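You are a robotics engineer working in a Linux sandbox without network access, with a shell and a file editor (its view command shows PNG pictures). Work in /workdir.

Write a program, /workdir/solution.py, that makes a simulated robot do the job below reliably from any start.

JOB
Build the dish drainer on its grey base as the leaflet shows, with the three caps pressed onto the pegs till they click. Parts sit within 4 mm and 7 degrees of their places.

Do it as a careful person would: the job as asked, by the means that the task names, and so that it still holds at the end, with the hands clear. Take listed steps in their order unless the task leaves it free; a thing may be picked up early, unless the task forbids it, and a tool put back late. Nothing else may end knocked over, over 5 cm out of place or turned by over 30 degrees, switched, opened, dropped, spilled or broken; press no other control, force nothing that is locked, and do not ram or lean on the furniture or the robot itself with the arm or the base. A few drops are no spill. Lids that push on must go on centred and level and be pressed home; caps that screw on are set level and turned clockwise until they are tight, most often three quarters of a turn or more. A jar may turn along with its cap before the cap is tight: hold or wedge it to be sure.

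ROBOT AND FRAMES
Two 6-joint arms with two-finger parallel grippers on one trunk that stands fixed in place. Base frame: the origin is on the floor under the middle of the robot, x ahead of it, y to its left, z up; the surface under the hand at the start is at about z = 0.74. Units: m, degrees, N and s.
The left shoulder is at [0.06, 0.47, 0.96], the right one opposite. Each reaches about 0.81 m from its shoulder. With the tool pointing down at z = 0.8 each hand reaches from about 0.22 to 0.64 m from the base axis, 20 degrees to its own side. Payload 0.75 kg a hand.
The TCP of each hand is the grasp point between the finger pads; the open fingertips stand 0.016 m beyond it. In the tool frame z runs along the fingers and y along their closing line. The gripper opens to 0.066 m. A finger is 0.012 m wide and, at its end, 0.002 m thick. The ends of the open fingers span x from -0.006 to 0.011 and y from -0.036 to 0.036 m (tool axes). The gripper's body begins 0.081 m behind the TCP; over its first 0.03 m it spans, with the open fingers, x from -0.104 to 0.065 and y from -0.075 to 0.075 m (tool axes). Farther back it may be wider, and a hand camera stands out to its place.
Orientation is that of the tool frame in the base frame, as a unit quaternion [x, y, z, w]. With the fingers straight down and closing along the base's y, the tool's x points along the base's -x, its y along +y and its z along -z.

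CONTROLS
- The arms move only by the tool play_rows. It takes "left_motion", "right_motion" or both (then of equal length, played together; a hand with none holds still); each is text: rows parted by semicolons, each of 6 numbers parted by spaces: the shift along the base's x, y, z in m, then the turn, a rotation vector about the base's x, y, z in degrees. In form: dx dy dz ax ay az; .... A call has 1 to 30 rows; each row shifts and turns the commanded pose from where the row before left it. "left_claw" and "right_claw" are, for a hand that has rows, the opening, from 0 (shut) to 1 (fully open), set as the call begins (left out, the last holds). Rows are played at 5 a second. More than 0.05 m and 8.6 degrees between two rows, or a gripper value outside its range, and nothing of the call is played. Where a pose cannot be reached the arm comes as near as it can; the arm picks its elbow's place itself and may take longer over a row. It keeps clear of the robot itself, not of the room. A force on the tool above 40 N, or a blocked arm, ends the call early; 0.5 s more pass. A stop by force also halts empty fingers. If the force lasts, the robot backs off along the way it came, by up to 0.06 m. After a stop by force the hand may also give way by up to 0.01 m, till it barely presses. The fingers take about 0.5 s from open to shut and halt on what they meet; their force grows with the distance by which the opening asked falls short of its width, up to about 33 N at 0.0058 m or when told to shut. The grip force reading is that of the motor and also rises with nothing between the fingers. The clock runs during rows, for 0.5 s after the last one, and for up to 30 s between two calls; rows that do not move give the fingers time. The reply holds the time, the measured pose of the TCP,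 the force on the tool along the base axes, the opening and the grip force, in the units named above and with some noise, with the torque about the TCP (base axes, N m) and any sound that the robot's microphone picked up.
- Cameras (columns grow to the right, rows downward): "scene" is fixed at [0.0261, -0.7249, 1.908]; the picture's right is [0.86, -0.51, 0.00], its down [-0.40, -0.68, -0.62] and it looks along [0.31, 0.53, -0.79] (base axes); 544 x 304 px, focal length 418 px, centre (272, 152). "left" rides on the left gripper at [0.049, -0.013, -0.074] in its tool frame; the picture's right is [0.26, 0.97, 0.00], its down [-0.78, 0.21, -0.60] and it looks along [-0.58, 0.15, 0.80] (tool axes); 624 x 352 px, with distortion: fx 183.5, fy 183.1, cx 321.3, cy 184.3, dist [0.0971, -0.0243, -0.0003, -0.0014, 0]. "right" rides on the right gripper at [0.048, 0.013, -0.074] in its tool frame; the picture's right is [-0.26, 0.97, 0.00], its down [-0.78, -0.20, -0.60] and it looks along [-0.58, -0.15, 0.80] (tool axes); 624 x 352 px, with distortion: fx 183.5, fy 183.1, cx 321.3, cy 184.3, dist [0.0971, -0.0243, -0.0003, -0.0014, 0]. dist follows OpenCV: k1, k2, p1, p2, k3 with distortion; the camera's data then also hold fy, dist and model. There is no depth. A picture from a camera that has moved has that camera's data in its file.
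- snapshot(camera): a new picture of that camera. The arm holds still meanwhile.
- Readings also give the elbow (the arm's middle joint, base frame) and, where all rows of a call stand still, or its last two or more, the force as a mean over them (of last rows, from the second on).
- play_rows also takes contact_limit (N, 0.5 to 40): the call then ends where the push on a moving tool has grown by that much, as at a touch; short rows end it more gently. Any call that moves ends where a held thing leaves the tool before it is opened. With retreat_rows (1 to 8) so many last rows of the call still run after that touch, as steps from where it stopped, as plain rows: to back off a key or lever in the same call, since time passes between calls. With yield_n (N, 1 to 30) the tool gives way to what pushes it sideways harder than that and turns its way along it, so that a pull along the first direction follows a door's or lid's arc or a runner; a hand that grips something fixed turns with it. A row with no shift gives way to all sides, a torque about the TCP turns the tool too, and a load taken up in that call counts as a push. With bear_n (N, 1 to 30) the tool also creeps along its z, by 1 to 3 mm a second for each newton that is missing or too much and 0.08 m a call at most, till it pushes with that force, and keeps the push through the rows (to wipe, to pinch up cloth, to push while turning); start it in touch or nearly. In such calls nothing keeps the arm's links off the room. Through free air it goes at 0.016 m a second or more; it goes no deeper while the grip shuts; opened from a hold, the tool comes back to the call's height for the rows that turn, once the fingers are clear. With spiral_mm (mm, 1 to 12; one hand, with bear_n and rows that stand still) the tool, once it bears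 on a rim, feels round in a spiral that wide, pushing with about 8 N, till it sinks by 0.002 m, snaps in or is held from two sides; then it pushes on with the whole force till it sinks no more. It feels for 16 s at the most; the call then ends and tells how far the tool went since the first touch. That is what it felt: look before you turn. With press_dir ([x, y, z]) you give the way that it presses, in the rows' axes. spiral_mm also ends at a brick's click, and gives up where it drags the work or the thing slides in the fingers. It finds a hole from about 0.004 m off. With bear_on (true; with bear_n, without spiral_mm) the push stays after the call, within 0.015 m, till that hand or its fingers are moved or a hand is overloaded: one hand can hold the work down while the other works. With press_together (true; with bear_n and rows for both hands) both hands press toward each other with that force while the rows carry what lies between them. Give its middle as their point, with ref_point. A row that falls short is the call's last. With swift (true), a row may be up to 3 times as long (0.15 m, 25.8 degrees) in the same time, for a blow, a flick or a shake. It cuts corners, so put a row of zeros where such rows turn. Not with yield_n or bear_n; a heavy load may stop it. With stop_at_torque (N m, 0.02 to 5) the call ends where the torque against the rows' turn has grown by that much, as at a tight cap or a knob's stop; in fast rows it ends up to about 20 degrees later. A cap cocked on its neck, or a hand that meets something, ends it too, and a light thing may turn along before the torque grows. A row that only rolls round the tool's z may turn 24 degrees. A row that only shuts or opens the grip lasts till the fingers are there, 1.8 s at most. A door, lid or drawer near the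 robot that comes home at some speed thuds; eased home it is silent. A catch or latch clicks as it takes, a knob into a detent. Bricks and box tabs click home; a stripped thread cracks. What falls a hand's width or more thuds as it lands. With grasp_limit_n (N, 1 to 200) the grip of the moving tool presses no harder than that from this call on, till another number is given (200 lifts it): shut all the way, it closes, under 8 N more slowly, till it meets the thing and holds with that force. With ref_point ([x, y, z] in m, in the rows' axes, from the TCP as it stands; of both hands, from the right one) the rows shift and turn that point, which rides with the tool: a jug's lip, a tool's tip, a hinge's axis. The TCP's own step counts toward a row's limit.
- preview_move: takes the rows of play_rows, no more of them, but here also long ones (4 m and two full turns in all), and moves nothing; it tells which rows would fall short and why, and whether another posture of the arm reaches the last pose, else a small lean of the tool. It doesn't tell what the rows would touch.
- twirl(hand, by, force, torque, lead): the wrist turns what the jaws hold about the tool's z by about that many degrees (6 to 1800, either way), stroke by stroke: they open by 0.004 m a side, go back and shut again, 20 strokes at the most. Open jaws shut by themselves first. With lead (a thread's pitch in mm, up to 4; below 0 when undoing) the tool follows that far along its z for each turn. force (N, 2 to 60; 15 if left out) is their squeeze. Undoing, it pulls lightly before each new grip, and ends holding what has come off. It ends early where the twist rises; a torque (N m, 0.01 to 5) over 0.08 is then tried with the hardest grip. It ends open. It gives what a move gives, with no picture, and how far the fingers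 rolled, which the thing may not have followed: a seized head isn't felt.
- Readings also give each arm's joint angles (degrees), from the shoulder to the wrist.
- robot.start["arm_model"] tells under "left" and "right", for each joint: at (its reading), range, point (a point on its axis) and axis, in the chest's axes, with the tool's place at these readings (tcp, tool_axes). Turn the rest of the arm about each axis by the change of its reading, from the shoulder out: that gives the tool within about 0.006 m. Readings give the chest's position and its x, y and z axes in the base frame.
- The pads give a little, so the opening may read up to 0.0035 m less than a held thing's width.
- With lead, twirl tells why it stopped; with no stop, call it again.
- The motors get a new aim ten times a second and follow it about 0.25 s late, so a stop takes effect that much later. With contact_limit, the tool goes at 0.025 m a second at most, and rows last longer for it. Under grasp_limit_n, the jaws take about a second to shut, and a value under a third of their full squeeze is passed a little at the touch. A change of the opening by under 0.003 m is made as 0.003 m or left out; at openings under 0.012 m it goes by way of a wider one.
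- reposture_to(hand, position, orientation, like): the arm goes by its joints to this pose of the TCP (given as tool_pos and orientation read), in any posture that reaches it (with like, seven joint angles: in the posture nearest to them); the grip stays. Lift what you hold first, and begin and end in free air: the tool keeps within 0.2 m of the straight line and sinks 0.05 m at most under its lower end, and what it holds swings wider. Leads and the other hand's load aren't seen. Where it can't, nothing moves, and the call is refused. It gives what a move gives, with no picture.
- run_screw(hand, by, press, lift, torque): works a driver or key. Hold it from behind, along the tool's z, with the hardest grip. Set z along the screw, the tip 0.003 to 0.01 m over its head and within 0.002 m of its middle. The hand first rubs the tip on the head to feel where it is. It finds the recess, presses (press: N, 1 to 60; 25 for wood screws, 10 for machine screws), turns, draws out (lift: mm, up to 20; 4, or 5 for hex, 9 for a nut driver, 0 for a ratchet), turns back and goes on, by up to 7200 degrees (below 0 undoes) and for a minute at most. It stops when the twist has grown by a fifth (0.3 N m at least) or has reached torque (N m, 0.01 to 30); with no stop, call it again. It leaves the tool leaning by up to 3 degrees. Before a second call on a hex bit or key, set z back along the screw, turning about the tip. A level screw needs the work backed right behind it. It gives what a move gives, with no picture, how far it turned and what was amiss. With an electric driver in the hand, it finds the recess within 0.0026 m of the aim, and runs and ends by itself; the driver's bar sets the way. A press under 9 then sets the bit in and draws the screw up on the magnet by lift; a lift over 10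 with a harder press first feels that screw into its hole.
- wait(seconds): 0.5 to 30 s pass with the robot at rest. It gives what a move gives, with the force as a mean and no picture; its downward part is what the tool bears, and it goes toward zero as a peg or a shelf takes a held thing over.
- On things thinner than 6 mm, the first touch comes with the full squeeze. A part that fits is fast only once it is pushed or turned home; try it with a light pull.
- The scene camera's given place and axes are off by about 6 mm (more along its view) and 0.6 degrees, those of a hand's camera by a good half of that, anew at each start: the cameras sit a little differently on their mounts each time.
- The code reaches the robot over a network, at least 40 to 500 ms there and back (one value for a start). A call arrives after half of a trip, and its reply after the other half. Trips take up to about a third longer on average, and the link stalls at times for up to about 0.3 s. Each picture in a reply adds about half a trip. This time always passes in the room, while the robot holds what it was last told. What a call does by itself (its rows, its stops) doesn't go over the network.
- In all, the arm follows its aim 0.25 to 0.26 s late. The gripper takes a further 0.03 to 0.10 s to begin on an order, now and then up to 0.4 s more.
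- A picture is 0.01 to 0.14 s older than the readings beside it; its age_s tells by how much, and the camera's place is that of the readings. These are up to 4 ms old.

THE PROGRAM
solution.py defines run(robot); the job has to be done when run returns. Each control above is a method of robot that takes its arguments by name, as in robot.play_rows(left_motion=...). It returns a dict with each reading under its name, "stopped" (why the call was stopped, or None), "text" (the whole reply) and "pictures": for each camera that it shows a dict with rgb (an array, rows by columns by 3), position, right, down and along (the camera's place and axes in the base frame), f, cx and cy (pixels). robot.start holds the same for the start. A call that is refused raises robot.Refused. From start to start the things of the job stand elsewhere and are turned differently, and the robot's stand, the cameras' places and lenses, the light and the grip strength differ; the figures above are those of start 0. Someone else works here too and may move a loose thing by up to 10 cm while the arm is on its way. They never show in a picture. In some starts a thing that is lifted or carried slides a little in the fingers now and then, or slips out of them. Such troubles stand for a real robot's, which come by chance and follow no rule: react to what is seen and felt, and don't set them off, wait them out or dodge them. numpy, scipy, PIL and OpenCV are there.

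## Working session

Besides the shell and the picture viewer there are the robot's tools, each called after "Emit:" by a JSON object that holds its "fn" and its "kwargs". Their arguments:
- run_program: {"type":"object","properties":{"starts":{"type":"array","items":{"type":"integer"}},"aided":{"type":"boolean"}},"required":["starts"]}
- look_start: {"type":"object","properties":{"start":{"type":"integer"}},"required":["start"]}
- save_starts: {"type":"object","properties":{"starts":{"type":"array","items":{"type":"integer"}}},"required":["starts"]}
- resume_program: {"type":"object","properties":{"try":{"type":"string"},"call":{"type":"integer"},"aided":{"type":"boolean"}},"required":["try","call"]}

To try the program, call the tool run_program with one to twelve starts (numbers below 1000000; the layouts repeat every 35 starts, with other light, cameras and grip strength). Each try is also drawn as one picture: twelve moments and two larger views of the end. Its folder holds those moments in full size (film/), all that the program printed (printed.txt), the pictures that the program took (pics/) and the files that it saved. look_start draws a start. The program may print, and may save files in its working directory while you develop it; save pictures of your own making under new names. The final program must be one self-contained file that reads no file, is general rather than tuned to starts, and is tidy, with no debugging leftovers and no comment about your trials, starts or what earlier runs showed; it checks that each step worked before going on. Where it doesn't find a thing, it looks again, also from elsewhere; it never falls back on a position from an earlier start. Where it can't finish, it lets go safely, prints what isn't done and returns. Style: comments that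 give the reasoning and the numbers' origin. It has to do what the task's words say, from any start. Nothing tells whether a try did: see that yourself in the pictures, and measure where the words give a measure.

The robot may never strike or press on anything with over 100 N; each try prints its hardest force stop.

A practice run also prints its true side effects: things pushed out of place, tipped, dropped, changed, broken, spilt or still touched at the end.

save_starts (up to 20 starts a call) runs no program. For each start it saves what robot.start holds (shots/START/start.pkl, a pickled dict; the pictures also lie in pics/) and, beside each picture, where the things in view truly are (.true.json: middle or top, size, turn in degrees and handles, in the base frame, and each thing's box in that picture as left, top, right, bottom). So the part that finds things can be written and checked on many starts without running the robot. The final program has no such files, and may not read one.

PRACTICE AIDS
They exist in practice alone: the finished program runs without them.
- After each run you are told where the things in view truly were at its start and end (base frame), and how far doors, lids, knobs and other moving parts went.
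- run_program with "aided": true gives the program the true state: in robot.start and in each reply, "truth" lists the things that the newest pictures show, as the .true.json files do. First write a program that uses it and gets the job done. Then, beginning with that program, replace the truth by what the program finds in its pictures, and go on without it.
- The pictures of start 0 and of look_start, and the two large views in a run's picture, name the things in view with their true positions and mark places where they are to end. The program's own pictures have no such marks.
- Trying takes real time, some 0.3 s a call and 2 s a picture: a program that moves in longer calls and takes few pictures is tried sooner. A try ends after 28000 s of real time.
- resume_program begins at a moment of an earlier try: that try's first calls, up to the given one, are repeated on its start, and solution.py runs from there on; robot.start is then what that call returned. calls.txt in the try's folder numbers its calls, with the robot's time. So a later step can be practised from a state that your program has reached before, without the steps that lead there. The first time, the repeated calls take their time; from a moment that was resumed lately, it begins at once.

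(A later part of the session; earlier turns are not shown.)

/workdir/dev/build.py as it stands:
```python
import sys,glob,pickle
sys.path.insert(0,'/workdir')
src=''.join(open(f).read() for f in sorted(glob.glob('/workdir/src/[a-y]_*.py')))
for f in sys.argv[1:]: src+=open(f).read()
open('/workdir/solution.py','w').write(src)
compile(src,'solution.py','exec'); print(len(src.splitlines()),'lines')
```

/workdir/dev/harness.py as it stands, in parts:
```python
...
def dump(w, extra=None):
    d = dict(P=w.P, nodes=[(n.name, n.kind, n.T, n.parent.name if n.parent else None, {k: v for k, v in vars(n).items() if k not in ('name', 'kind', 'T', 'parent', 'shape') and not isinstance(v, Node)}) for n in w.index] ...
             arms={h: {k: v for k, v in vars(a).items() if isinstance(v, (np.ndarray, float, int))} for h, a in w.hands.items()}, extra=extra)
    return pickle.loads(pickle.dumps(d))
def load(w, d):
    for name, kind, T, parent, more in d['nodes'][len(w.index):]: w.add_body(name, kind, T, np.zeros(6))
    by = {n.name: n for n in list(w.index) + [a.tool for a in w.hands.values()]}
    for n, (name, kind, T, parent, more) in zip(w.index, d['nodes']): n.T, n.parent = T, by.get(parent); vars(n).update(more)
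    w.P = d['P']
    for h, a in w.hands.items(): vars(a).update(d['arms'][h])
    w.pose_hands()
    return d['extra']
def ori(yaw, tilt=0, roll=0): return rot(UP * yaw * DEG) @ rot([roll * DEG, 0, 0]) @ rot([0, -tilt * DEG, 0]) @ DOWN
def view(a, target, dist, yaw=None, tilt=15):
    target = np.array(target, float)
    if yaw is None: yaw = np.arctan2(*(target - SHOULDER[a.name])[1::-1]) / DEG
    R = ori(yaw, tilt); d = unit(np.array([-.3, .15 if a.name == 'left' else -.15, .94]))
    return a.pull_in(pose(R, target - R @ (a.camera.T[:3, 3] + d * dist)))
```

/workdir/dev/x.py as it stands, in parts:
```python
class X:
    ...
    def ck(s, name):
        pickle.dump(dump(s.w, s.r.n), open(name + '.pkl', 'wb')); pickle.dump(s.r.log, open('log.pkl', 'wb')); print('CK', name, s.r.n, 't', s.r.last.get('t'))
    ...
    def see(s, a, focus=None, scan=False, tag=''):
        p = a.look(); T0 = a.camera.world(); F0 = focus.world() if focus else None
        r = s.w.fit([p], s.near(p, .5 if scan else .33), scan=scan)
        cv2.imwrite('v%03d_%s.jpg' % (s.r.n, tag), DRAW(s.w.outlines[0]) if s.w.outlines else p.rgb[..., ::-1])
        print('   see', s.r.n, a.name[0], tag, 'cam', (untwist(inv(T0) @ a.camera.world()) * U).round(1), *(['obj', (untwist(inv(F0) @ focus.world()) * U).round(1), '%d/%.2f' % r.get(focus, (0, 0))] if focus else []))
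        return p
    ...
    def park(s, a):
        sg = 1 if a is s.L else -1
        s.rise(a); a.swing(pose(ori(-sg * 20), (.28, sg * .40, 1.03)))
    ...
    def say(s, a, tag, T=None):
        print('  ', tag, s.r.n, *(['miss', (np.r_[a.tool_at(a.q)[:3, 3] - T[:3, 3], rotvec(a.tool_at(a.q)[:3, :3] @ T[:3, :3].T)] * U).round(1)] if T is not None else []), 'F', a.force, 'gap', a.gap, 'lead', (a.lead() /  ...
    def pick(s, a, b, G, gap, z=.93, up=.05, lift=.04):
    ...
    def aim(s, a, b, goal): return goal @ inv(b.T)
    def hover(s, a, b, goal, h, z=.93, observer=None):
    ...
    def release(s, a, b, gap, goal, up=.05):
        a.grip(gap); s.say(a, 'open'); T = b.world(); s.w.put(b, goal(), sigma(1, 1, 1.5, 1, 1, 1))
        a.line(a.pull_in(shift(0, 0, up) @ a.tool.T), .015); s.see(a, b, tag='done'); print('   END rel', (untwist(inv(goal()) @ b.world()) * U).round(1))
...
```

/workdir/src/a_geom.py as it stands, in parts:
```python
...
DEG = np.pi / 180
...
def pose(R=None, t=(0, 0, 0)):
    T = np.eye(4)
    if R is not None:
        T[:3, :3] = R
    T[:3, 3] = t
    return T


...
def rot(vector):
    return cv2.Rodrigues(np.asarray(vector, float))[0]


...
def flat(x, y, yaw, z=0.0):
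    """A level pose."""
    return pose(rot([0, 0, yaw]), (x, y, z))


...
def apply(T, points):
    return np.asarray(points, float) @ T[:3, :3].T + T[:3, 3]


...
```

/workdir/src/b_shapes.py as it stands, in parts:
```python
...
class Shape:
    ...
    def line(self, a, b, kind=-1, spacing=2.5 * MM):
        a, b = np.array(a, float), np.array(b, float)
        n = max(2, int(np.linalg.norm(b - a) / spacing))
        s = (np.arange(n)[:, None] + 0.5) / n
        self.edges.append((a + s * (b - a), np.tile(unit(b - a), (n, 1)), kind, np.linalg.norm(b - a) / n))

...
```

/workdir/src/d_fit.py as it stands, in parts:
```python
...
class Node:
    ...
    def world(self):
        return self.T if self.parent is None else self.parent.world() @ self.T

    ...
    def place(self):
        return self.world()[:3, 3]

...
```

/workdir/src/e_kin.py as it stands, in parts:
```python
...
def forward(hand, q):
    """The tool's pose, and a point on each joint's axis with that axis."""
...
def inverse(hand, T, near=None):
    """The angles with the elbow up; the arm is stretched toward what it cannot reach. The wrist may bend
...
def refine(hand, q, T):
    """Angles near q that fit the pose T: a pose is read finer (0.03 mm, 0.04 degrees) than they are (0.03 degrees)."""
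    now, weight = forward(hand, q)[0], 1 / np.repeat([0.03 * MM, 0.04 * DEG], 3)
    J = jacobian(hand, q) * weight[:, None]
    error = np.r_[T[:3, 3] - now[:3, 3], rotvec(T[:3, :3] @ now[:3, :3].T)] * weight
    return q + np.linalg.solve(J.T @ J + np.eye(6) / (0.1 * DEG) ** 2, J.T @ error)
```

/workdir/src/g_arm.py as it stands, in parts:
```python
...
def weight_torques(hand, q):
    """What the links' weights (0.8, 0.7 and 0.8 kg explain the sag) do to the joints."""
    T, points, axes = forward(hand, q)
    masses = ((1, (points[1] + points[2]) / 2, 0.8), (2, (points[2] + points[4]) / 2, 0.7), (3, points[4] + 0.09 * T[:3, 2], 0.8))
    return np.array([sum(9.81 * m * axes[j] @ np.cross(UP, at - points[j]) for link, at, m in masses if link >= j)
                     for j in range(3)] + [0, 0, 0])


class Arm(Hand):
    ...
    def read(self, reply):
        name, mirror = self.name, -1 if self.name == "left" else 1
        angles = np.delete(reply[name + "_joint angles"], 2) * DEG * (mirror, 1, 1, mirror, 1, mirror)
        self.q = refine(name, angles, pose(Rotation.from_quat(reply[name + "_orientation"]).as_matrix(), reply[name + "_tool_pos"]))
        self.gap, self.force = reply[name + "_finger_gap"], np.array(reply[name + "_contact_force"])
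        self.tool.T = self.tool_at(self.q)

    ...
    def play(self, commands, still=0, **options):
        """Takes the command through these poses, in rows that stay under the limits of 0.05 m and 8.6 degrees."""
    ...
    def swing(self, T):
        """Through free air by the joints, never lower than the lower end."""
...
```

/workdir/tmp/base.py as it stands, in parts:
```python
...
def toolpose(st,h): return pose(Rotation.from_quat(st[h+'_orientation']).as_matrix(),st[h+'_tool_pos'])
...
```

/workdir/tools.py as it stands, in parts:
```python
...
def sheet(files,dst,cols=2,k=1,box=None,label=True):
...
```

```bash
cd /workdir; export OMP_NUM_THREADS=1; cat > tmp/k3.py <<'E'
exec(open('/workdir/tmp/base.py').read())
def series(run,ck,h):
    L=pickle.load(open(f'runs/{run}/log.pkl','rb'))
    d=pickle.load(open(f'runs/{ck}.pkl','rb')); C=d['arms'][h]['command'].copy(); q=d['arms'][h]['q']; m=-1 if h=='left' else 1
    qc=refine(h,refine(h,q,C),C); out=[]
    for n,name,kw,r in L:
        if h+'_motion' not in kw: continue
        path=[qc]
        for row in kw[h+'_motion'].split(';'):
            v=np.array(row.split(),float); C=pose(rot(v[3:]*DEG)@C[:3,:3],C[:3,3]+v[:3]); qc=inverse(h,C,qc); path.append(qc)
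        q1=refine(h,np.delete(r[h+'_joint angles'],2)*DEG*(m,1,1,m,1,m),toolpose(r,h))
        out.append(dict(n=n,path=np.array(path),q0=q,q=q1,F=np.r_[r[h+'_contact_force'],r[h+'_torque']],gap=r[h+'_finger_gap'],t=r['t'])); q=q1
    return out
if __name__=='__main__':
  S=series('012_start4','011_start4/bearer-1','left')
  for o in S:
    if 146<=o['n']<=211:
        print(o['n'],'%2d'%(len(o['path'])-1),' | '.join('%6.2f %6.2f %5.2f'%(a,b,c) for a,b,c in zip((o['path'][-1]-o['path'][0])/DEG,(o['q']-o['q0'])/DEG,(o['path'][-1]-o['q'])/DEG)),'g2 %.1f'%weight_torques('left',o['q'])[1])
E
python3 tmp/k3.py
```

```text
147  3   0.80   0.57  0.31 |   7.15   7.08 -0.13 |   0.68   0.92  0.13 |   2.69   2.28  0.47 |  -7.61  -7.79 -0.50 |  -2.77  -2.08 -0.59 g2 5.4
148  1  -0.68  -0.23 -0.14 |   0.10   0.13 -0.15 |  -1.34  -0.37 -0.84 |   0.27   0.52  0.22 |   0.45   0.40 -0.45 |  -0.37  -0.68 -0.29 g2 5.5
149  1   0.56   0.01  0.41 |  -0.00   0.04 -0.19 |  -0.01  -0.38 -0.47 |  -0.39  -0.44  0.27 |  -0.51  -0.37 -0.58 |   0.86   0.28  0.29 g2 5.5
150  1  -0.01   0.02  0.39 |   0.01   0.03 -0.21 |   1.39   0.74  0.18 |   0.51   0.78  0.00 |   0.43   0.19 -0.34 |  -0.86  -0.56 -0.01 g2 5.4
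152  1  -0.51   0.05 -0.17 |   0.55   0.75 -0.42 |  -1.28  -0.94 -0.16 |  -0.38  -0.56  0.18 |  -1.02  -0.55 -0.81 |   0.79   0.64  0.14 g2 5.5
153  1   0.01   0.03 -0.20 |  -1.33  -0.22 -1.52 |   1.56   1.13  0.27 |   0.54   0.89 -0.17 |  -0.10  -0.44 -0.47 |  -1.10  -0.92 -0.05 g2 5.5
154  1  -0.05  -0.07 -0.18 |  -0.00  -0.21 -1.32 |  -1.43  -0.44 -0.72 |  -0.69  -0.40 -0.46 |   0.55   0.44 -0.36 |   1.06   0.32  0.70 g2 5.5
155  1  -0.00  -0.11 -0.07 |   1.33   0.28 -0.27 |  -0.02  -0.36 -0.38 |  -0.10  -0.67  0.11 |  -0.44  -0.16 -0.64 |   0.08   0.81 -0.03 g2 5.5
156  3   0.00   0.03 -0.09 |   0.00   0.02 -0.29 |   0.00  -0.06 -0.32 |   0.00   0.15 -0.04 |   0.00  -0.20 -0.44 |   0.00  -0.34  0.30 g2 5.5
157  3   0.57   0.04  0.44 |  -7.25  -5.70 -1.83 |  -0.70  -0.90 -0.13 |  -2.48  -2.10 -0.42 |   6.64   6.82 -0.62 |   2.73   2.50  0.53 g2 5.3
159  5   0.21   0.31  0.35 | -14.36 -14.52 -1.68 |  -8.38  -7.34 -1.16 |  -3.72  -4.06 -0.08 |  22.47  21.50  0.34 |   5.03   4.90  0.65 g2 4.8
160 14 -18.36 -17.91 -0.11 |  28.01  27.26 -0.93 | -42.71 -43.59 -0.28 | -16.60 -16.30 -0.38 |  17.89  18.97 -0.74 |  81.81  81.85  0.61 g2 7.4
161  7  -0.10  -0.11 -0.10 |   8.93   8.64 -0.64 |  10.68   9.74  0.66 |  -1.97  -1.90 -0.45 | -18.75 -18.39 -1.10 |   3.76   4.05  0.32 g2 7.6
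162  1  -0.01  -0.01 -0.09 |   0.18   0.07 -0.53 |   0.00   0.38  0.28 |  -0.10  -0.22 -0.33 |  -0.19  -0.62 -0.67 |  -0.96  -0.40 -0.23 g2 7.6
163  1  -0.00  -0.01 -0.09 |   0.13   0.02 -0.43 |  -1.38  -0.27 -0.82 |   0.35   0.48 -0.46 |   0.58   0.37 -0.46 |   0.85  -0.02  0.63 g2 7.6
164  1   0.57   0.31  0.17 |   0.11   0.19 -0.51 |  -0.08  -0.31 -0.60 |  -0.58  -0.70 -0.34 |   0.01   0.06 -0.51 |   0.10   0.25  0.49 g2 7.6
169  1  -0.73  -0.14 -0.42 |   0.31   0.53 -0.74 |   1.51   0.37  0.54 |  -0.03   0.03 -0.40 |  -0.95  -1.13 -0.34 |   0.11   0.11  0.48 g2 7.6
170  1  -0.10  -0.08 -0.44 |  -1.69   0.09 -2.51 |   0.06   0.03  0.56 |   0.34  -0.11  0.05 |   0.69   1.11 -0.76 |  -0.79  -0.14 -0.16 g2 7.6
171  1  -0.04  -0.19 -0.29 |  -0.23  -0.29 -2.45 |   0.04   0.11  0.49 |   0.11   0.60 -0.44 |  -0.77  -0.89 -0.64 |   0.83  -0.02  0.69 g2 7.6
172  1   0.63   0.22  0.12 |  -0.03  -0.23 -2.25 |  -1.14   0.01 -0.66 |  -0.61  -0.84 -0.21 |   0.53   0.39 -0.50 |   0.08   0.83 -0.06 g2 7.6
174  6  -0.62  -0.12 -0.38 |   3.96   1.97 -0.26 |   1.38   0.62  0.10 |   0.10   0.01 -0.12 |  -3.01  -2.80 -0.71 |   0.22   0.04  0.13 g2 7.7
175  3   0.00  -0.04 -0.34 |   0.00  -0.02 -0.24 |   0.00   0.31 -0.21 |   0.00   0.01 -0.13 |   0.00  -0.65 -0.07 |   0.00  -0.08  0.21 g2 7.7
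176  4   0.55   0.06  0.15 |  -7.02  -5.61 -1.65 |  -1.79  -0.86 -1.13 |   1.09   1.28 -0.32 |   5.78   5.78 -0.07 |  -2.40  -2.25  0.06 g2 7.5
180  4   0.16   0.14  0.16 |  -6.62  -6.05 -2.21 |  -7.74  -8.11 -0.76 |   1.43   1.22 -0.11 |  13.75  13.63  0.06 |  -3.05  -3.05  0.06 g2 7.3
181 15   9.19   9.27  0.08 | -26.16 -26.86 -1.52 |  41.86  40.62  0.47 |  17.84  17.17  0.56 | -14.26 -13.71 -0.49 | -88.11 -87.31 -0.74 g2 4.8
182  4  -0.79  -0.44 -0.26 |  14.13  12.43  0.18 |   8.12   8.40  0.19 |   4.13   4.28  0.41 | -20.77 -20.56 -0.70 |  -5.71  -5.63 -0.82 g2 5.2
184  3   0.62   0.05  0.31 |   7.41   7.44  0.15 |   0.64   0.76  0.07 |   3.13   3.34  0.21 |  -7.76  -7.75 -0.71 |  -3.74  -4.41 -0.15 g2 5.5
185  1   0.06   0.01  0.36 |   0.13   0.24  0.05 |  -1.28  -0.35 -0.86 |  -0.43  -0.11 -0.12 |  -0.06  -0.34 -0.43 |   1.17   0.41  0.60 g2 5.5
186  1   0.05   0.01  0.40 |  -1.22   0.01 -1.18 |   1.16   0.09  0.20 |  -0.05   0.00 -0.17 |   0.52   0.33 -0.25 |   0.12   0.28  0.45 g2 5.5
187  1   0.05   0.08  0.36 |  -0.05  -0.02 -1.21 |   0.00   0.08  0.12 |  -0.06  -0.36  0.13 |  -0.40  -0.07 -0.58 |  -0.84  -0.08 -0.31 g2 5.5
189  1  -0.56   0.06 -0.26 |   1.76   0.68 -0.13 |  -1.16  -0.28 -0.76 |   0.87   0.32  0.69 |  -0.58  -0.91 -0.25 |  -0.42  -0.17 -0.57 g2 5.5
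190  1  -0.06  -0.02 -0.30 |  -1.26   0.03 -1.43 |   1.23   0.06  0.41 |   0.24   0.56  0.36 |   0.57   0.72 -0.41 |  -0.18  -0.45 -0.30 g2 5.5
191  1  -0.05  -0.13 -0.21 |  -0.10  -0.12 -1.41 |   0.09   0.06  0.45 |  -0.45  -0.04 -0.05 |  -0.62  -0.02 -1.01 |   0.89   0.12  0.48 g2 5.5
192  1   0.58   0.02  0.35 |   0.01  -0.05 -1.35 |   0.05   0.10  0.40 |  -0.13   0.12 -0.30 |  -0.27  -0.44 -0.83 |   0.05   0.01  0.51 g2 5.5
193  3   0.00   0.25  0.10 |   0.00  -0.04 -1.32 |   0.00   0.05  0.35 |   0.00  -0.92  0.62 |   0.00  -0.14 -0.69 |   0.00   1.25 -0.74 g2 5.5
194  3   0.28   0.27  0.11 |  -6.15  -5.57 -1.90 |  -1.57  -0.83 -0.38 |  -3.50  -2.27 -0.61 |   6.62   6.26 -0.33 |   4.36   2.51  1.10 g2 5.3
196  5   0.29   0.28  0.12 | -14.58 -14.99 -1.48 |  -8.37  -8.42 -0.33 |  -4.17  -4.86  0.08 |  22.64  23.31 -0.99 |   5.78   6.58  0.30 g2 4.8
197 14 -16.85 -16.55 -0.18 |  17.65  16.85 -0.68 | -24.42 -24.13 -0.62 | -16.71 -16.30 -0.33 |   7.97   7.31 -0.33 |  82.05  81.62  0.73 g2 6.5
198  7   0.51   0.09  0.24 |  10.91  10.86 -0.62 |   9.18   7.62  0.94 |  -2.72  -2.46 -0.58 | -18.87 -18.21 -0.99 |   4.32   4.24  0.80 g2 6.8
199  1  -0.57  -0.21 -0.12 |   0.03   0.20 -0.79 |   0.23   0.31  0.85 |  -0.23   0.04 -0.86 |  -0.12  -0.30 -0.81 |   0.10   0.01  0.90 g2 6.8
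200  1   0.65   0.23  0.30 |  -1.50   0.04 -2.33 |  -0.00  -0.01  0.86 |  -0.26  -0.67 -0.45 |   0.43   0.43 -0.81 |   0.10   0.54  0.45 g2 6.8
201  1  -0.59   0.00 -0.30 |  -0.14  -0.09 -2.38 |  -0.00   0.17  0.69 |   0.51   0.32 -0.26 |  -0.55  -0.53 -0.83 |  -1.04  -0.62  0.02 g2 6.8
206  1  -0.13  -0.07 -0.35 |   1.78   0.02 -0.62 |   0.04   0.03  0.70 |  -0.46  -0.40 -0.33 |  -0.48  -0.41 -0.91 |   0.96   0.48  0.50 g2 6.8
207  1  -0.05  -0.05 -0.35 |   0.23   0.18 -0.56 |   0.01   0.23  0.48 |   0.46   0.42 -0.29 |   0.00  -0.28 -0.62 |  -0.91  -0.20 -0.22 g2 6.8
208  1   0.01  -0.02 -0.33 |   0.11   0.22 -0.67 |  -1.28  -0.57 -0.23 |  -0.43  -0.15 -0.57 |   0.53   0.53 -0.63 |   0.01  -0.35  0.14 g2 6.8
209  1  -0.01  -0.03 -0.30 |  -1.44   0.04 -2.15 |   1.32   0.51  0.58 |  -0.03  -0.41 -0.20 |  -0.52  -0.57 -0.57 |   0.98   0.71  0.41 g2 6.8
211  6   0.01  -0.06 -0.23 |   3.92   1.97 -0.19 |   0.21   0.49  0.31 |  -0.46  -0.41 -0.25 |  -2.67  -2.77 -0.47 |   0.66   0.62  0.44 g2 6.9
```

```bash
cd /workdir; cat > dev/e1.py <<'E'
START, CK = 4, ('012_start4', 'rails')
REACH = .596
def main(x, w, L, R, tray):
    L.swing(pose(ori(-45, 20), (.42, .12, .93))); out = []
    def step(dq, still=0, tag=''):
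        qc = inverse('left', L.command) + np.array(dq) * DEG
        L.play([forward('left', qc)[0]], still); out.append((tag, qc, L.q, x.r.last['t']))
    def wait(s):
        L.read(x.r.wait(seconds=s)); out.append(('wait', inverse('left', L.command), L.q, x.r.last['t']))
    for i in range(3): wait(.5)
    for i in range(4): step(np.zeros(6), tag='zero')
    for sg, n in ((1, 25), (-1, 35), (1, 20)):
        for i in range(n): step(np.ones(6) * .06 * sg, tag='ramp')
        wait(1); wait(2)
    for sg in (-1, 1, -1, 1):
        step(np.array([.9, 2, 1.5, .6, .6, 1.]) * sg, tag='big'); wait(.5); wait(.5); wait(2)
    pickle.dump(out, open('drv.pkl', 'wb'))
    x.park(L); x.ck('drv')
    rails = sorted(x.B['hoop rail'], key=lambda b: b.place()[0])
    b = x.B['hoop'][0]
    def goal(i=-2, depth=.0):
        A, B = (apply(r.world(), (i * .048, 0, .028)) for r in rails)
        return flat(*((A + B) / 2)[:2], np.arctan2(*(B - A)[1::-1]), .785 - depth)
    G = pose(ori(0, 12, 25), (0, 0, .0925))
    x.pick(R, b, G, .03, z=.97)
    x.hover(R, b, goal, .004, z=1., observer=lambda o: view(o, goal()[:3, 3] + (0, 0, .02), .24, tilt=50, yaw=-65))
    x.ck('hoop_hover')
    for d in (.002, .006, .010, .015, .020, .025, .03):
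        T = x.aim(R, b, goal(depth=d)); R.line(T, .004, learn=False); x.say(R, 'sink%g' % d, T)
    x.see(L, b, tag='in')
    x.release(R, b, .03, lambda: goal(depth=.02), up=.03); x.see(L, b, tag='in'); x.ck('hoop1')
E
python3 dev/build.py dev/harness.py dev/x.py dev/e1.py
```

```text
1137 lines
```

Emit:
{"fn": "resume_program", "kwargs": {"try": "012_start4", "call": 218}}

```text
start 4: the program ran to its end; ended at 453 s after 153 calls; force stops 0; side effects: drainer hoop0 does not stay where it was left; picture: runs/013_start4/film.png
truly, at the start (base frame, m): drainer base middle [0.459, 0.038, 0.75], turned -92.0 degrees; notched bearer middle [0.37, 0.42, 0.753], turned -103.0 degrees; notched bearer middle [0.41, 0.515, 0.753], turned -87.0 degrees; hoop rail middle [0.407, 0.253, 0.754], turned 0.0 degrees; hoop rail middle [0.433, 0.302, 0.754], turned 2.0 degrees; peg rail middle [0.426, 0.356, 0.761], turned 1.0 degrees; plate hoop middle [0.528, -0.23, 0.794], turned -86.0 degrees; plate hoop middle [0.531, -0.274, 0.794], turned -86.0 degrees; plate hoop middle [0.535, -0.318, 0.794], turned -86.0 degrees; plate hoop middle [0.538, -0.361, 0.794], turned -86.0 degrees; plate hoop middle [0.541, -0.405, 0.794], turned -86.0 degrees; glass peg middle [0.437, -0.259, 0.8], turned -86.0 degrees; glass peg middle [0.442, -0.325, 0.8], turned -86.0 degrees; glass peg middle [0.447, -0.39, 0.8], turned -86.0 degrees; cutlery cup middle [0.325, -0.261, 0.785], turned -74.0 degrees; peg cap middle [0.286, -0.378, 0.749], turned 116.0 degrees
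truly, at the end (base frame, m): drainer base middle [0.409, 0.044, 0.75], turned -91.0 degrees; notched bearer middle [0.411, 0.163, 0.759], turned -91.0 degrees; notched bearer middle [0.406, -0.077, 0.759], turned -91.0 degrees; hoop rail middle [0.333, 0.044, 0.771], turned -91.0 degrees; hoop rail middle [0.408, 0.043, 0.771], turned -91.0 degrees; peg rail middle [0.484, 0.041, 0.778], turned -91.0 degrees; plate hoop middle [0.378, 0.133, 0.834], turned -92.0 degrees; plate hoop middle [0.53, -0.274, 0.794], turned -85.0 degrees; plate hoop middle [0.534, -0.318, 0.794], turned -85.0 degrees; plate hoop middle [0.537, -0.362, 0.794], turned -85.0 degrees; plate hoop middle [0.541, -0.405, 0.794], turned -85.0 degrees; cutlery cup middle [0.325, -0.261, 0.785], turned -74.0 degrees; peg cap middle [0.286, -0.378, 0.749], turned 116.0 degrees; peg cap middle [0.247, -0.108, 0.749], turned 126.0 degrees; leaflet middle [0.764, 0.06, 0.873], turned -97.0 degrees
CK drv 330 t 405.5
PICK right hoop6 reach 0.461
   see 333 r pre cam [ 0.5  0.4  0.1 -0.1 -0.   0. ] obj [-0.   0.1 -0.   0.1  0.1 -0. ] 47/0.70
   see 338 r at cam [-0.1  0.1  0.2 -0.  -0.   0. ] obj [-0.  0. -0.  0.  0. -0.] 43/0.53
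   at 342 miss [ 0.4  1.4  0.8  0.3  0.3 -0.4] F [-8.2 -2.8  1.3] gap 0.0299 lead [ 0.26 -0.78 -0.84  0.21  0.12  0.06] 
   shut 343 miss [ 0.3  1.8  0.5  0.3  0.4 -0.2] F [-6.3 -2.7  0.7] gap 0.0094 lead [ 0.23 -0.89 -0.67  0.25 -0.08  0.16] 
   see 345 r held cam [ 0.2  0.3  0.  -0.   0.  -0. ] obj [-0.3 -0.9 -0.1 -0.6  0.3  0.1] 42/0.36
PLACE hoop6 reach 0.598
   see 352 r hover cam [ 0.1  0.5  0.   0.1  0.1 -0. ] obj [-0.  -0.   0.2 -0.1  0.2  0.2] 46/0.30
   see 355 l obs cam [-0.2  0.5  0.5 -0.1 -0.   0. ] obj [ 0.2  0.1 -0.   0.  -0.1 -0. ] 30/0.49
   hover 358 miss [ 0.2  0.3 -0.3  0.1  0.1  0. ] F [ 2.8  6.6 -3.6] gap 0.0094 lead [-0.24 -2.34 -0.65 -0.25 -0.05  0.46] 
   see 359 r hover2 cam [-0. -0.  0.  0.  0. -0.] obj [-0.1 -0.  -0.  -0.1  0.1  0.1] 46/0.28
   rel [0.  0.3 4.  0.  0.1 0.2]
CK hoop_hover 359 t None
   sink0.002 360 miss [ 1.6  0.8  3.8  0.3 -0.1 -0.4] F [ 9.4 16.2  0.5] gap 0.0094 lead [ 0.34 -2.28 -0.18 -0.11 -0.14  0.04] 
   sink0.006 361 miss [ 1.2  1.1  6.7  0.2 -0.3  0.1] F [-4.7 -9.6 -3. ] gap 0.0094 lead [ 0.32 -2.1  -0.02  0.12 -0.36 -0.11] 
   sink0.01 362 miss [ 1.8  3.5 13.5  1.  -0.5  0. ] F [5.6 9.3 1.2] gap 0.0094 lead [ 0.26 -1.82  0.48  0.03 -0.21  0.5 ] 
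   sink0.015 363 miss [ 3.1  6.3 14.7  2.  -0.9 -0.4] F [ 6.8 11.7 11.1] gap 0.0094 lead [ 0.23 -0.29  0.86 -0.08  0.48 -0.06] 
   sink0.02 364 miss [ 3.2  7.9 19.5  2.5 -1.3 -0. ] F [2.2 5.9 9.7] gap 0.0094 lead [-0.3  -0.03  1.06  0.07  0.59 -0.36] 
   sink0.025 365 miss [ 3.4  9.4 24.3  2.9 -1.3  0.1] F [-5.5 -8.7  9.5] gap 0.0094 lead [-0.3   0.14  1.46 -0.15  0.5  -0.2 ] 
   sink0.03 366 miss [ 3.5 10.7 28.9  3.4 -1.7  0. ] F [-0.2  2.  12.3] gap 0.0094 lead [-0.41  0.45  1.57 -0.18  0.59  0.25] 
   see 367 l in cam [ 0.  -0.1 -0.  -0.  -0.   0. ] obj [-0.1 -0.   0.1  0.  -0.   0. ] 26/0.29
   open 368 F [-0.2  0.7  2.4] gap 0.0302 lead [-0.21 -0.95  0.27 -0.26 -0.14  0.28] 
   see 370 r done cam [ 0.1 -0.1  0.2  0.   0.   0. ] obj [-0.  -0.2 -0.1  0.3 -0.1 -0. ] 46/0.07
   END rel [-0.  -0.2 -0.1  0.3 -0.1 -0.1]
   see 371 l in cam [ 0.  -0.1 -0.1 -0.   0.   0. ] obj [-0.  -0.   0.1  0.  -0.1 -0.1] 34/0.17
CK hoop1 371 t None
```

```bash
cd /workdir; export OMP_NUM_THREADS=1; python3 - <<'E'
from tools import *
np.set_printoptions(suppress=True,linewidth=200,precision=2)
O=pickle.load(open('runs/013_start4/drv.pkl','rb')); q0=O[0][2]; c0=O[0][1]
print(q0*180/np.pi,(c0-q0)*180/np.pi)
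for i,(t,c,q,tt) in enumerate(O):
    if i<48 or i>90: print(t[:2],'%.2f'%((c-c0)[0]*180/np.pi),' '.join('%5.2f'%v for v in (q-q0)*180/np.pi), end='\n' if i%2 else '  || ')
fs=sorted(glob.glob('runs/013_start4/v*.jpg')); print(fs)
sheet([fs[i] for i in (1,2,4,5)],'tmp/a.png',2,box=(250,0,1050,500))
E
```

```text
Traceback (most recent call last):
  File "<stdin>", line 3, in <module>
KeyError: 0
```

View /workdir/tmp/a.png

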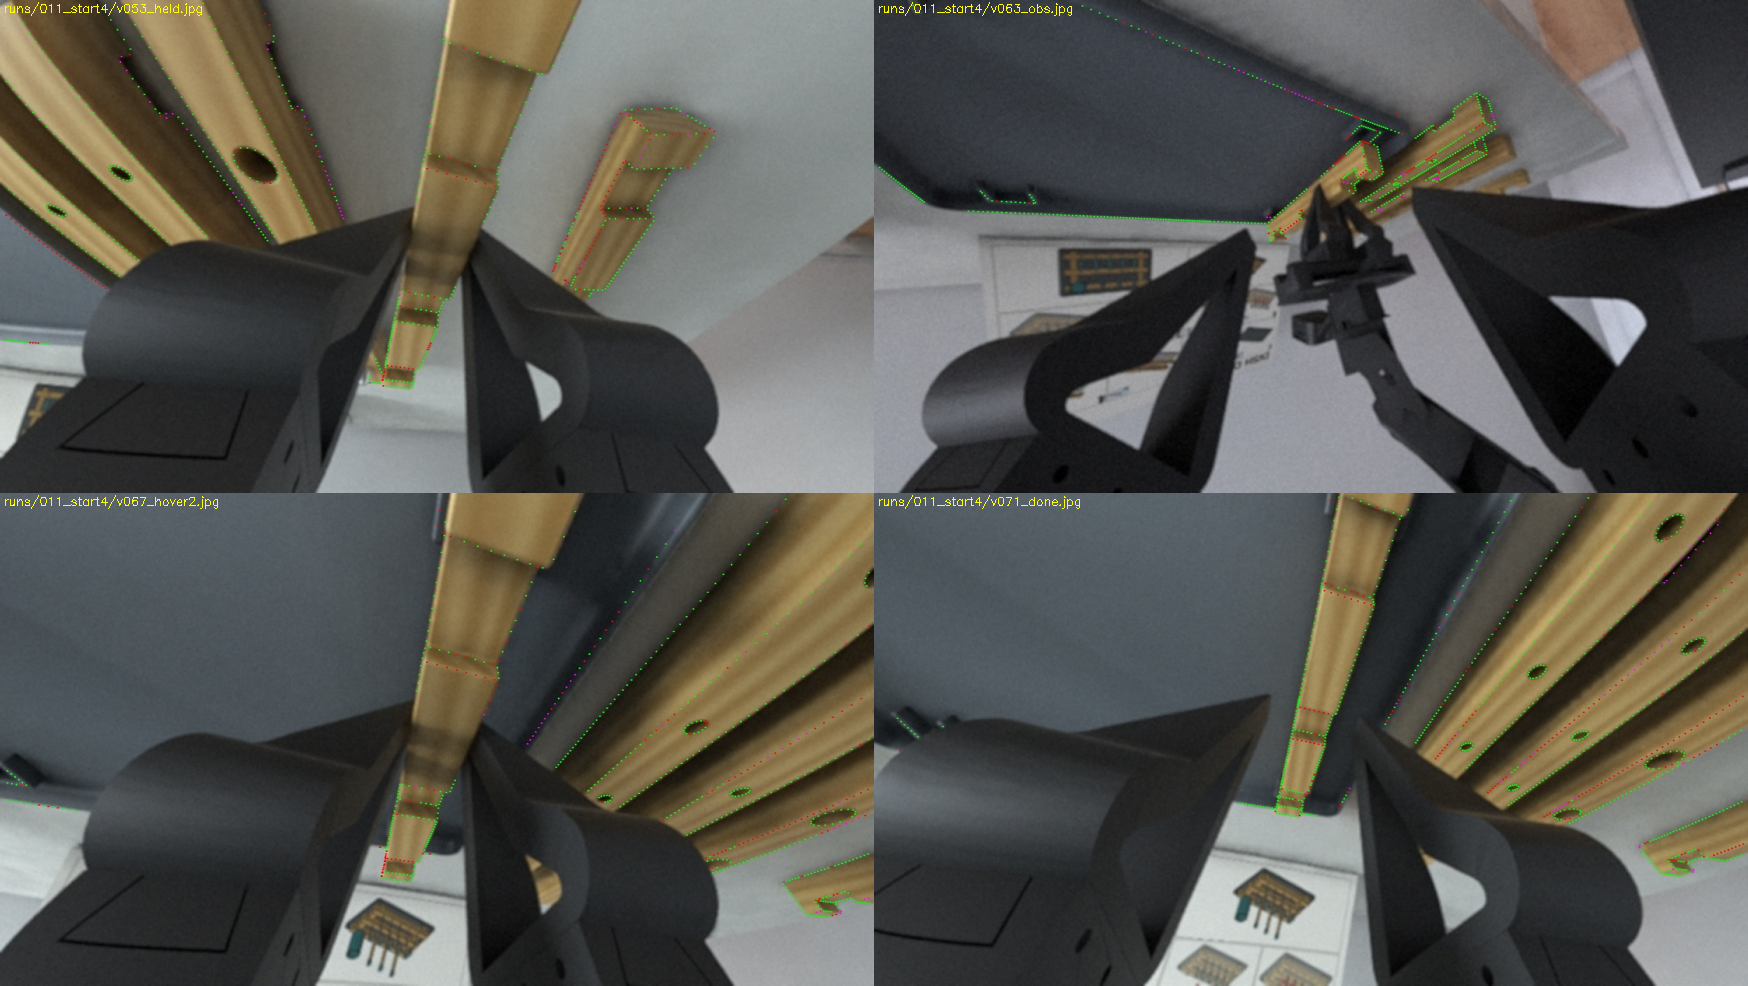

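```bash
cd /workdir; export OMP_NUM_THREADS=1; sed -i "s/        if h+'_motion' not in kw: continue/        if h+'_motion' not in kw and name!='wait': continue/; s/for row in kw\[h+'_motion'\].split(';'):/for row in kw.get(h+'_motion','0 0 0 0 0 0').split(';'):/" tmp/k3.py; cat > tmp/k4.py <<'E'
__name__='x'; exec(open('/workdir/tmp/k3.py').read())
S=series('013_start4','012_start4/rails','left'); q0=S[0]['q']; c0=S[0]['path'][-1]
print(q0/DEG,(c0-q0)/DEG)
for i,o in enumerate(S[:110]):
    if i<56 or i>91: print('%5.2f'%((o['path'][-1]-c0)[0]/DEG),' '.join('%5.2f'%v for v in (o['q']-q0)/DEG), end='\n' if i%2 else '  || ')
fs=sorted(glob.glob('runs/013_start4/v*.jpg')); print(fs)
sheet([fs[i] for i in (1,2,4,5)],'tmp/a.png',2,box=(250,0,1050,500))
E
python3 tmp/k4.py
```

```text
[-41.65  18.81  91.4   -5.62  50.46   0.24] [-0.22 -0.76 -0.01 -0.14 -1.23  0.19]
 0.00  0.00  0.00  0.00  0.00  0.00  0.00  ||  0.00 -0.00  0.09 -0.12  0.04 -0.09 -0.01
 0.00 -0.01  0.12 -0.19  0.04 -0.06 -0.03  ||  0.00 -0.01  0.10 -0.14 -0.02 -0.18  0.01
 0.00 -0.01  0.11 -0.18 -0.02 -0.17  0.00  ||  0.00 -0.03  0.11 -0.21 -0.01 -0.14 -0.02
 0.00 -0.04  0.12 -0.23 -0.01 -0.13 -0.03  ||  0.00 -0.04  0.13 -0.27 -0.01 -0.11 -0.03
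 0.06 -0.04  0.16 -0.30 -0.01 -0.11 -0.03  ||  0.12 -0.02  0.19 -0.32 -0.10 -0.28  0.03
 0.18 -0.02  0.18 -0.25 -0.18 -0.56  0.24  ||  0.24 -0.06  0.29 -0.32  0.17 -0.14  0.13
 0.30 -0.04  0.28 -0.11  0.16 -0.35  0.17  ||  0.36 -0.01  0.29 -0.01  0.21 -0.17  0.23
 0.42 -0.01  0.27  0.06  0.24 -0.30  0.25  ||  0.48  0.02  0.32  0.01  0.32 -0.20  0.24
 0.54  0.17  0.34  0.14  0.33 -0.18  0.46  ||  0.60  0.16  0.46  0.13  0.52 -0.13  0.36
 0.66  0.19  0.42  0.22  0.61  0.02  0.53  ||  0.72  0.23  0.44  0.24  0.70  0.02  0.45
 0.78  0.23  0.52  0.42  0.76 -0.06  0.53  ||  0.84  0.33  0.54  0.40  0.72  0.03  0.64
 0.90  0.35  0.56  0.77  0.85 -0.14  0.73  ||  0.96  0.55  0.62  0.71  0.84 -0.01  1.04
 1.02  0.67  0.74  0.73  0.63  0.19  1.27  ||  1.08  0.68  0.75  0.75  0.71  0.28  1.24
 1.14  0.67  0.78  1.00  0.81  0.08  1.30  ||  1.20  0.70  0.95  1.06  1.41  0.63  0.97
 1.26  0.72  1.01  1.00  1.42  0.61  0.96  ||  1.32  0.83  1.00  1.01  1.28  0.48  1.16
 1.38  0.96  1.19  1.05  1.07  0.72  1.35  ||  1.44  1.02  1.22  1.03  1.05  0.72  1.43
 1.50  1.02  1.21  1.15  1.13  0.74  1.48  ||  1.50  1.03  1.25  1.15  1.13  0.69  1.41
 1.50  1.04  1.28  1.21  1.19  0.70  1.39  ||  1.44  1.03  1.27  1.25  1.29  0.73  1.44
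 1.38  1.06  1.25  1.33  1.24  0.92  1.47  ||  1.32  1.06  1.29  1.26  1.01  0.76  1.49
 1.26  1.06  1.26  1.31  1.01  0.75  1.48  ||  1.20  1.03  1.23  1.10  1.09  1.12  1.42
 1.14  1.03  1.26  1.05  1.09  0.42  1.35  ||  1.08  1.02  1.27  1.04  1.09  0.42  1.34
 1.02  1.03  1.28  1.02  0.95  0.50  1.40  ||  0.96  1.04  1.33  0.77  0.94  0.79  1.38
 0.90  0.99  1.27  0.82  0.72  0.53  1.26  ||  0.84  0.89  1.28  0.76  0.74  0.28  1.16
 0.78  0.82  1.27  0.75  0.76  0.29  0.99  ||  0.72  0.77  1.24  0.70  0.83  0.38  0.88
 0.66  0.56  1.24  0.65  0.86  0.30  0.64  ||  0.60  0.55  1.23  0.60  0.23  0.03  0.74
 0.54  0.54  1.23  0.59  0.24  0.04  0.73  ||  0.48  0.55  1.23  0.53  0.20  0.20  0.74
 0.42  0.54  1.28  0.44  0.19 -0.16  0.76  ||  0.36  0.53  1.26  0.45  0.19 -0.13  0.74
 0.30  0.43  1.21  0.44  0.18  0.02  0.55  ||  0.24  0.43  1.17  0.45  0.12 -0.05  0.67
 0.60  0.16  0.56  0.17  0.42 -0.01  0.52  ||  0.60  0.15  0.57  0.29  0.41 -0.10  0.52
-0.30 -0.21 -0.45 -0.13 -0.10 -0.64 -0.22  || -0.30 -0.22 -0.51 -0.12 -0.15 -0.81 -0.17
-0.30 -0.23 -0.52 -0.19 -0.15 -0.76 -0.18  || -0.30 -0.23 -0.56 -0.30 -0.20 -0.76 -0.17
 0.60  0.13  0.44  0.14  0.25 -0.27  0.63  ||  0.60  0.22  0.43  0.25  0.24 -0.34  0.72
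 0.60  0.24  0.47  0.22  0.20 -0.28  0.75  ||  0.60  0.26  0.50  0.36  0.14 -0.31  0.81
-0.30 -0.23 -0.12 -0.25 -0.02 -0.66 -0.17  || -0.30 -0.21 -0.27 -0.27 -0.19 -0.77 -0.05
-0.30 -0.22 -0.27 -0.35 -0.18 -0.72 -0.07  || -0.30 -0.26 -0.33 -0.38 -0.24 -0.79 -0.17
 0.60  0.29  0.87 -0.44  0.28  0.14  0.84  ||  0.60  0.35  0.87 -0.38  0.27  0.11  0.90
 0.60  0.34  0.93 -0.44  0.33  0.21  0.86  ||  0.60  0.36  0.98 -0.40  0.31  0.13  0.91
['runs/013_start4/v333_pre.jpg', 'runs/013_start4/v338_at.jpg', 'runs/013_start4/v345_held.jpg', 'runs/013_start4/v352_hover.jpg', 'runs/013_start4/v355_obs.jpg', 'runs/013_start4/v359_hover2.jpg', 'runs/013_start4/v367_in.jpg', 'runs/013_start4/v370_done.jpg', 'runs/013_start4/v371_in.jpg']
```

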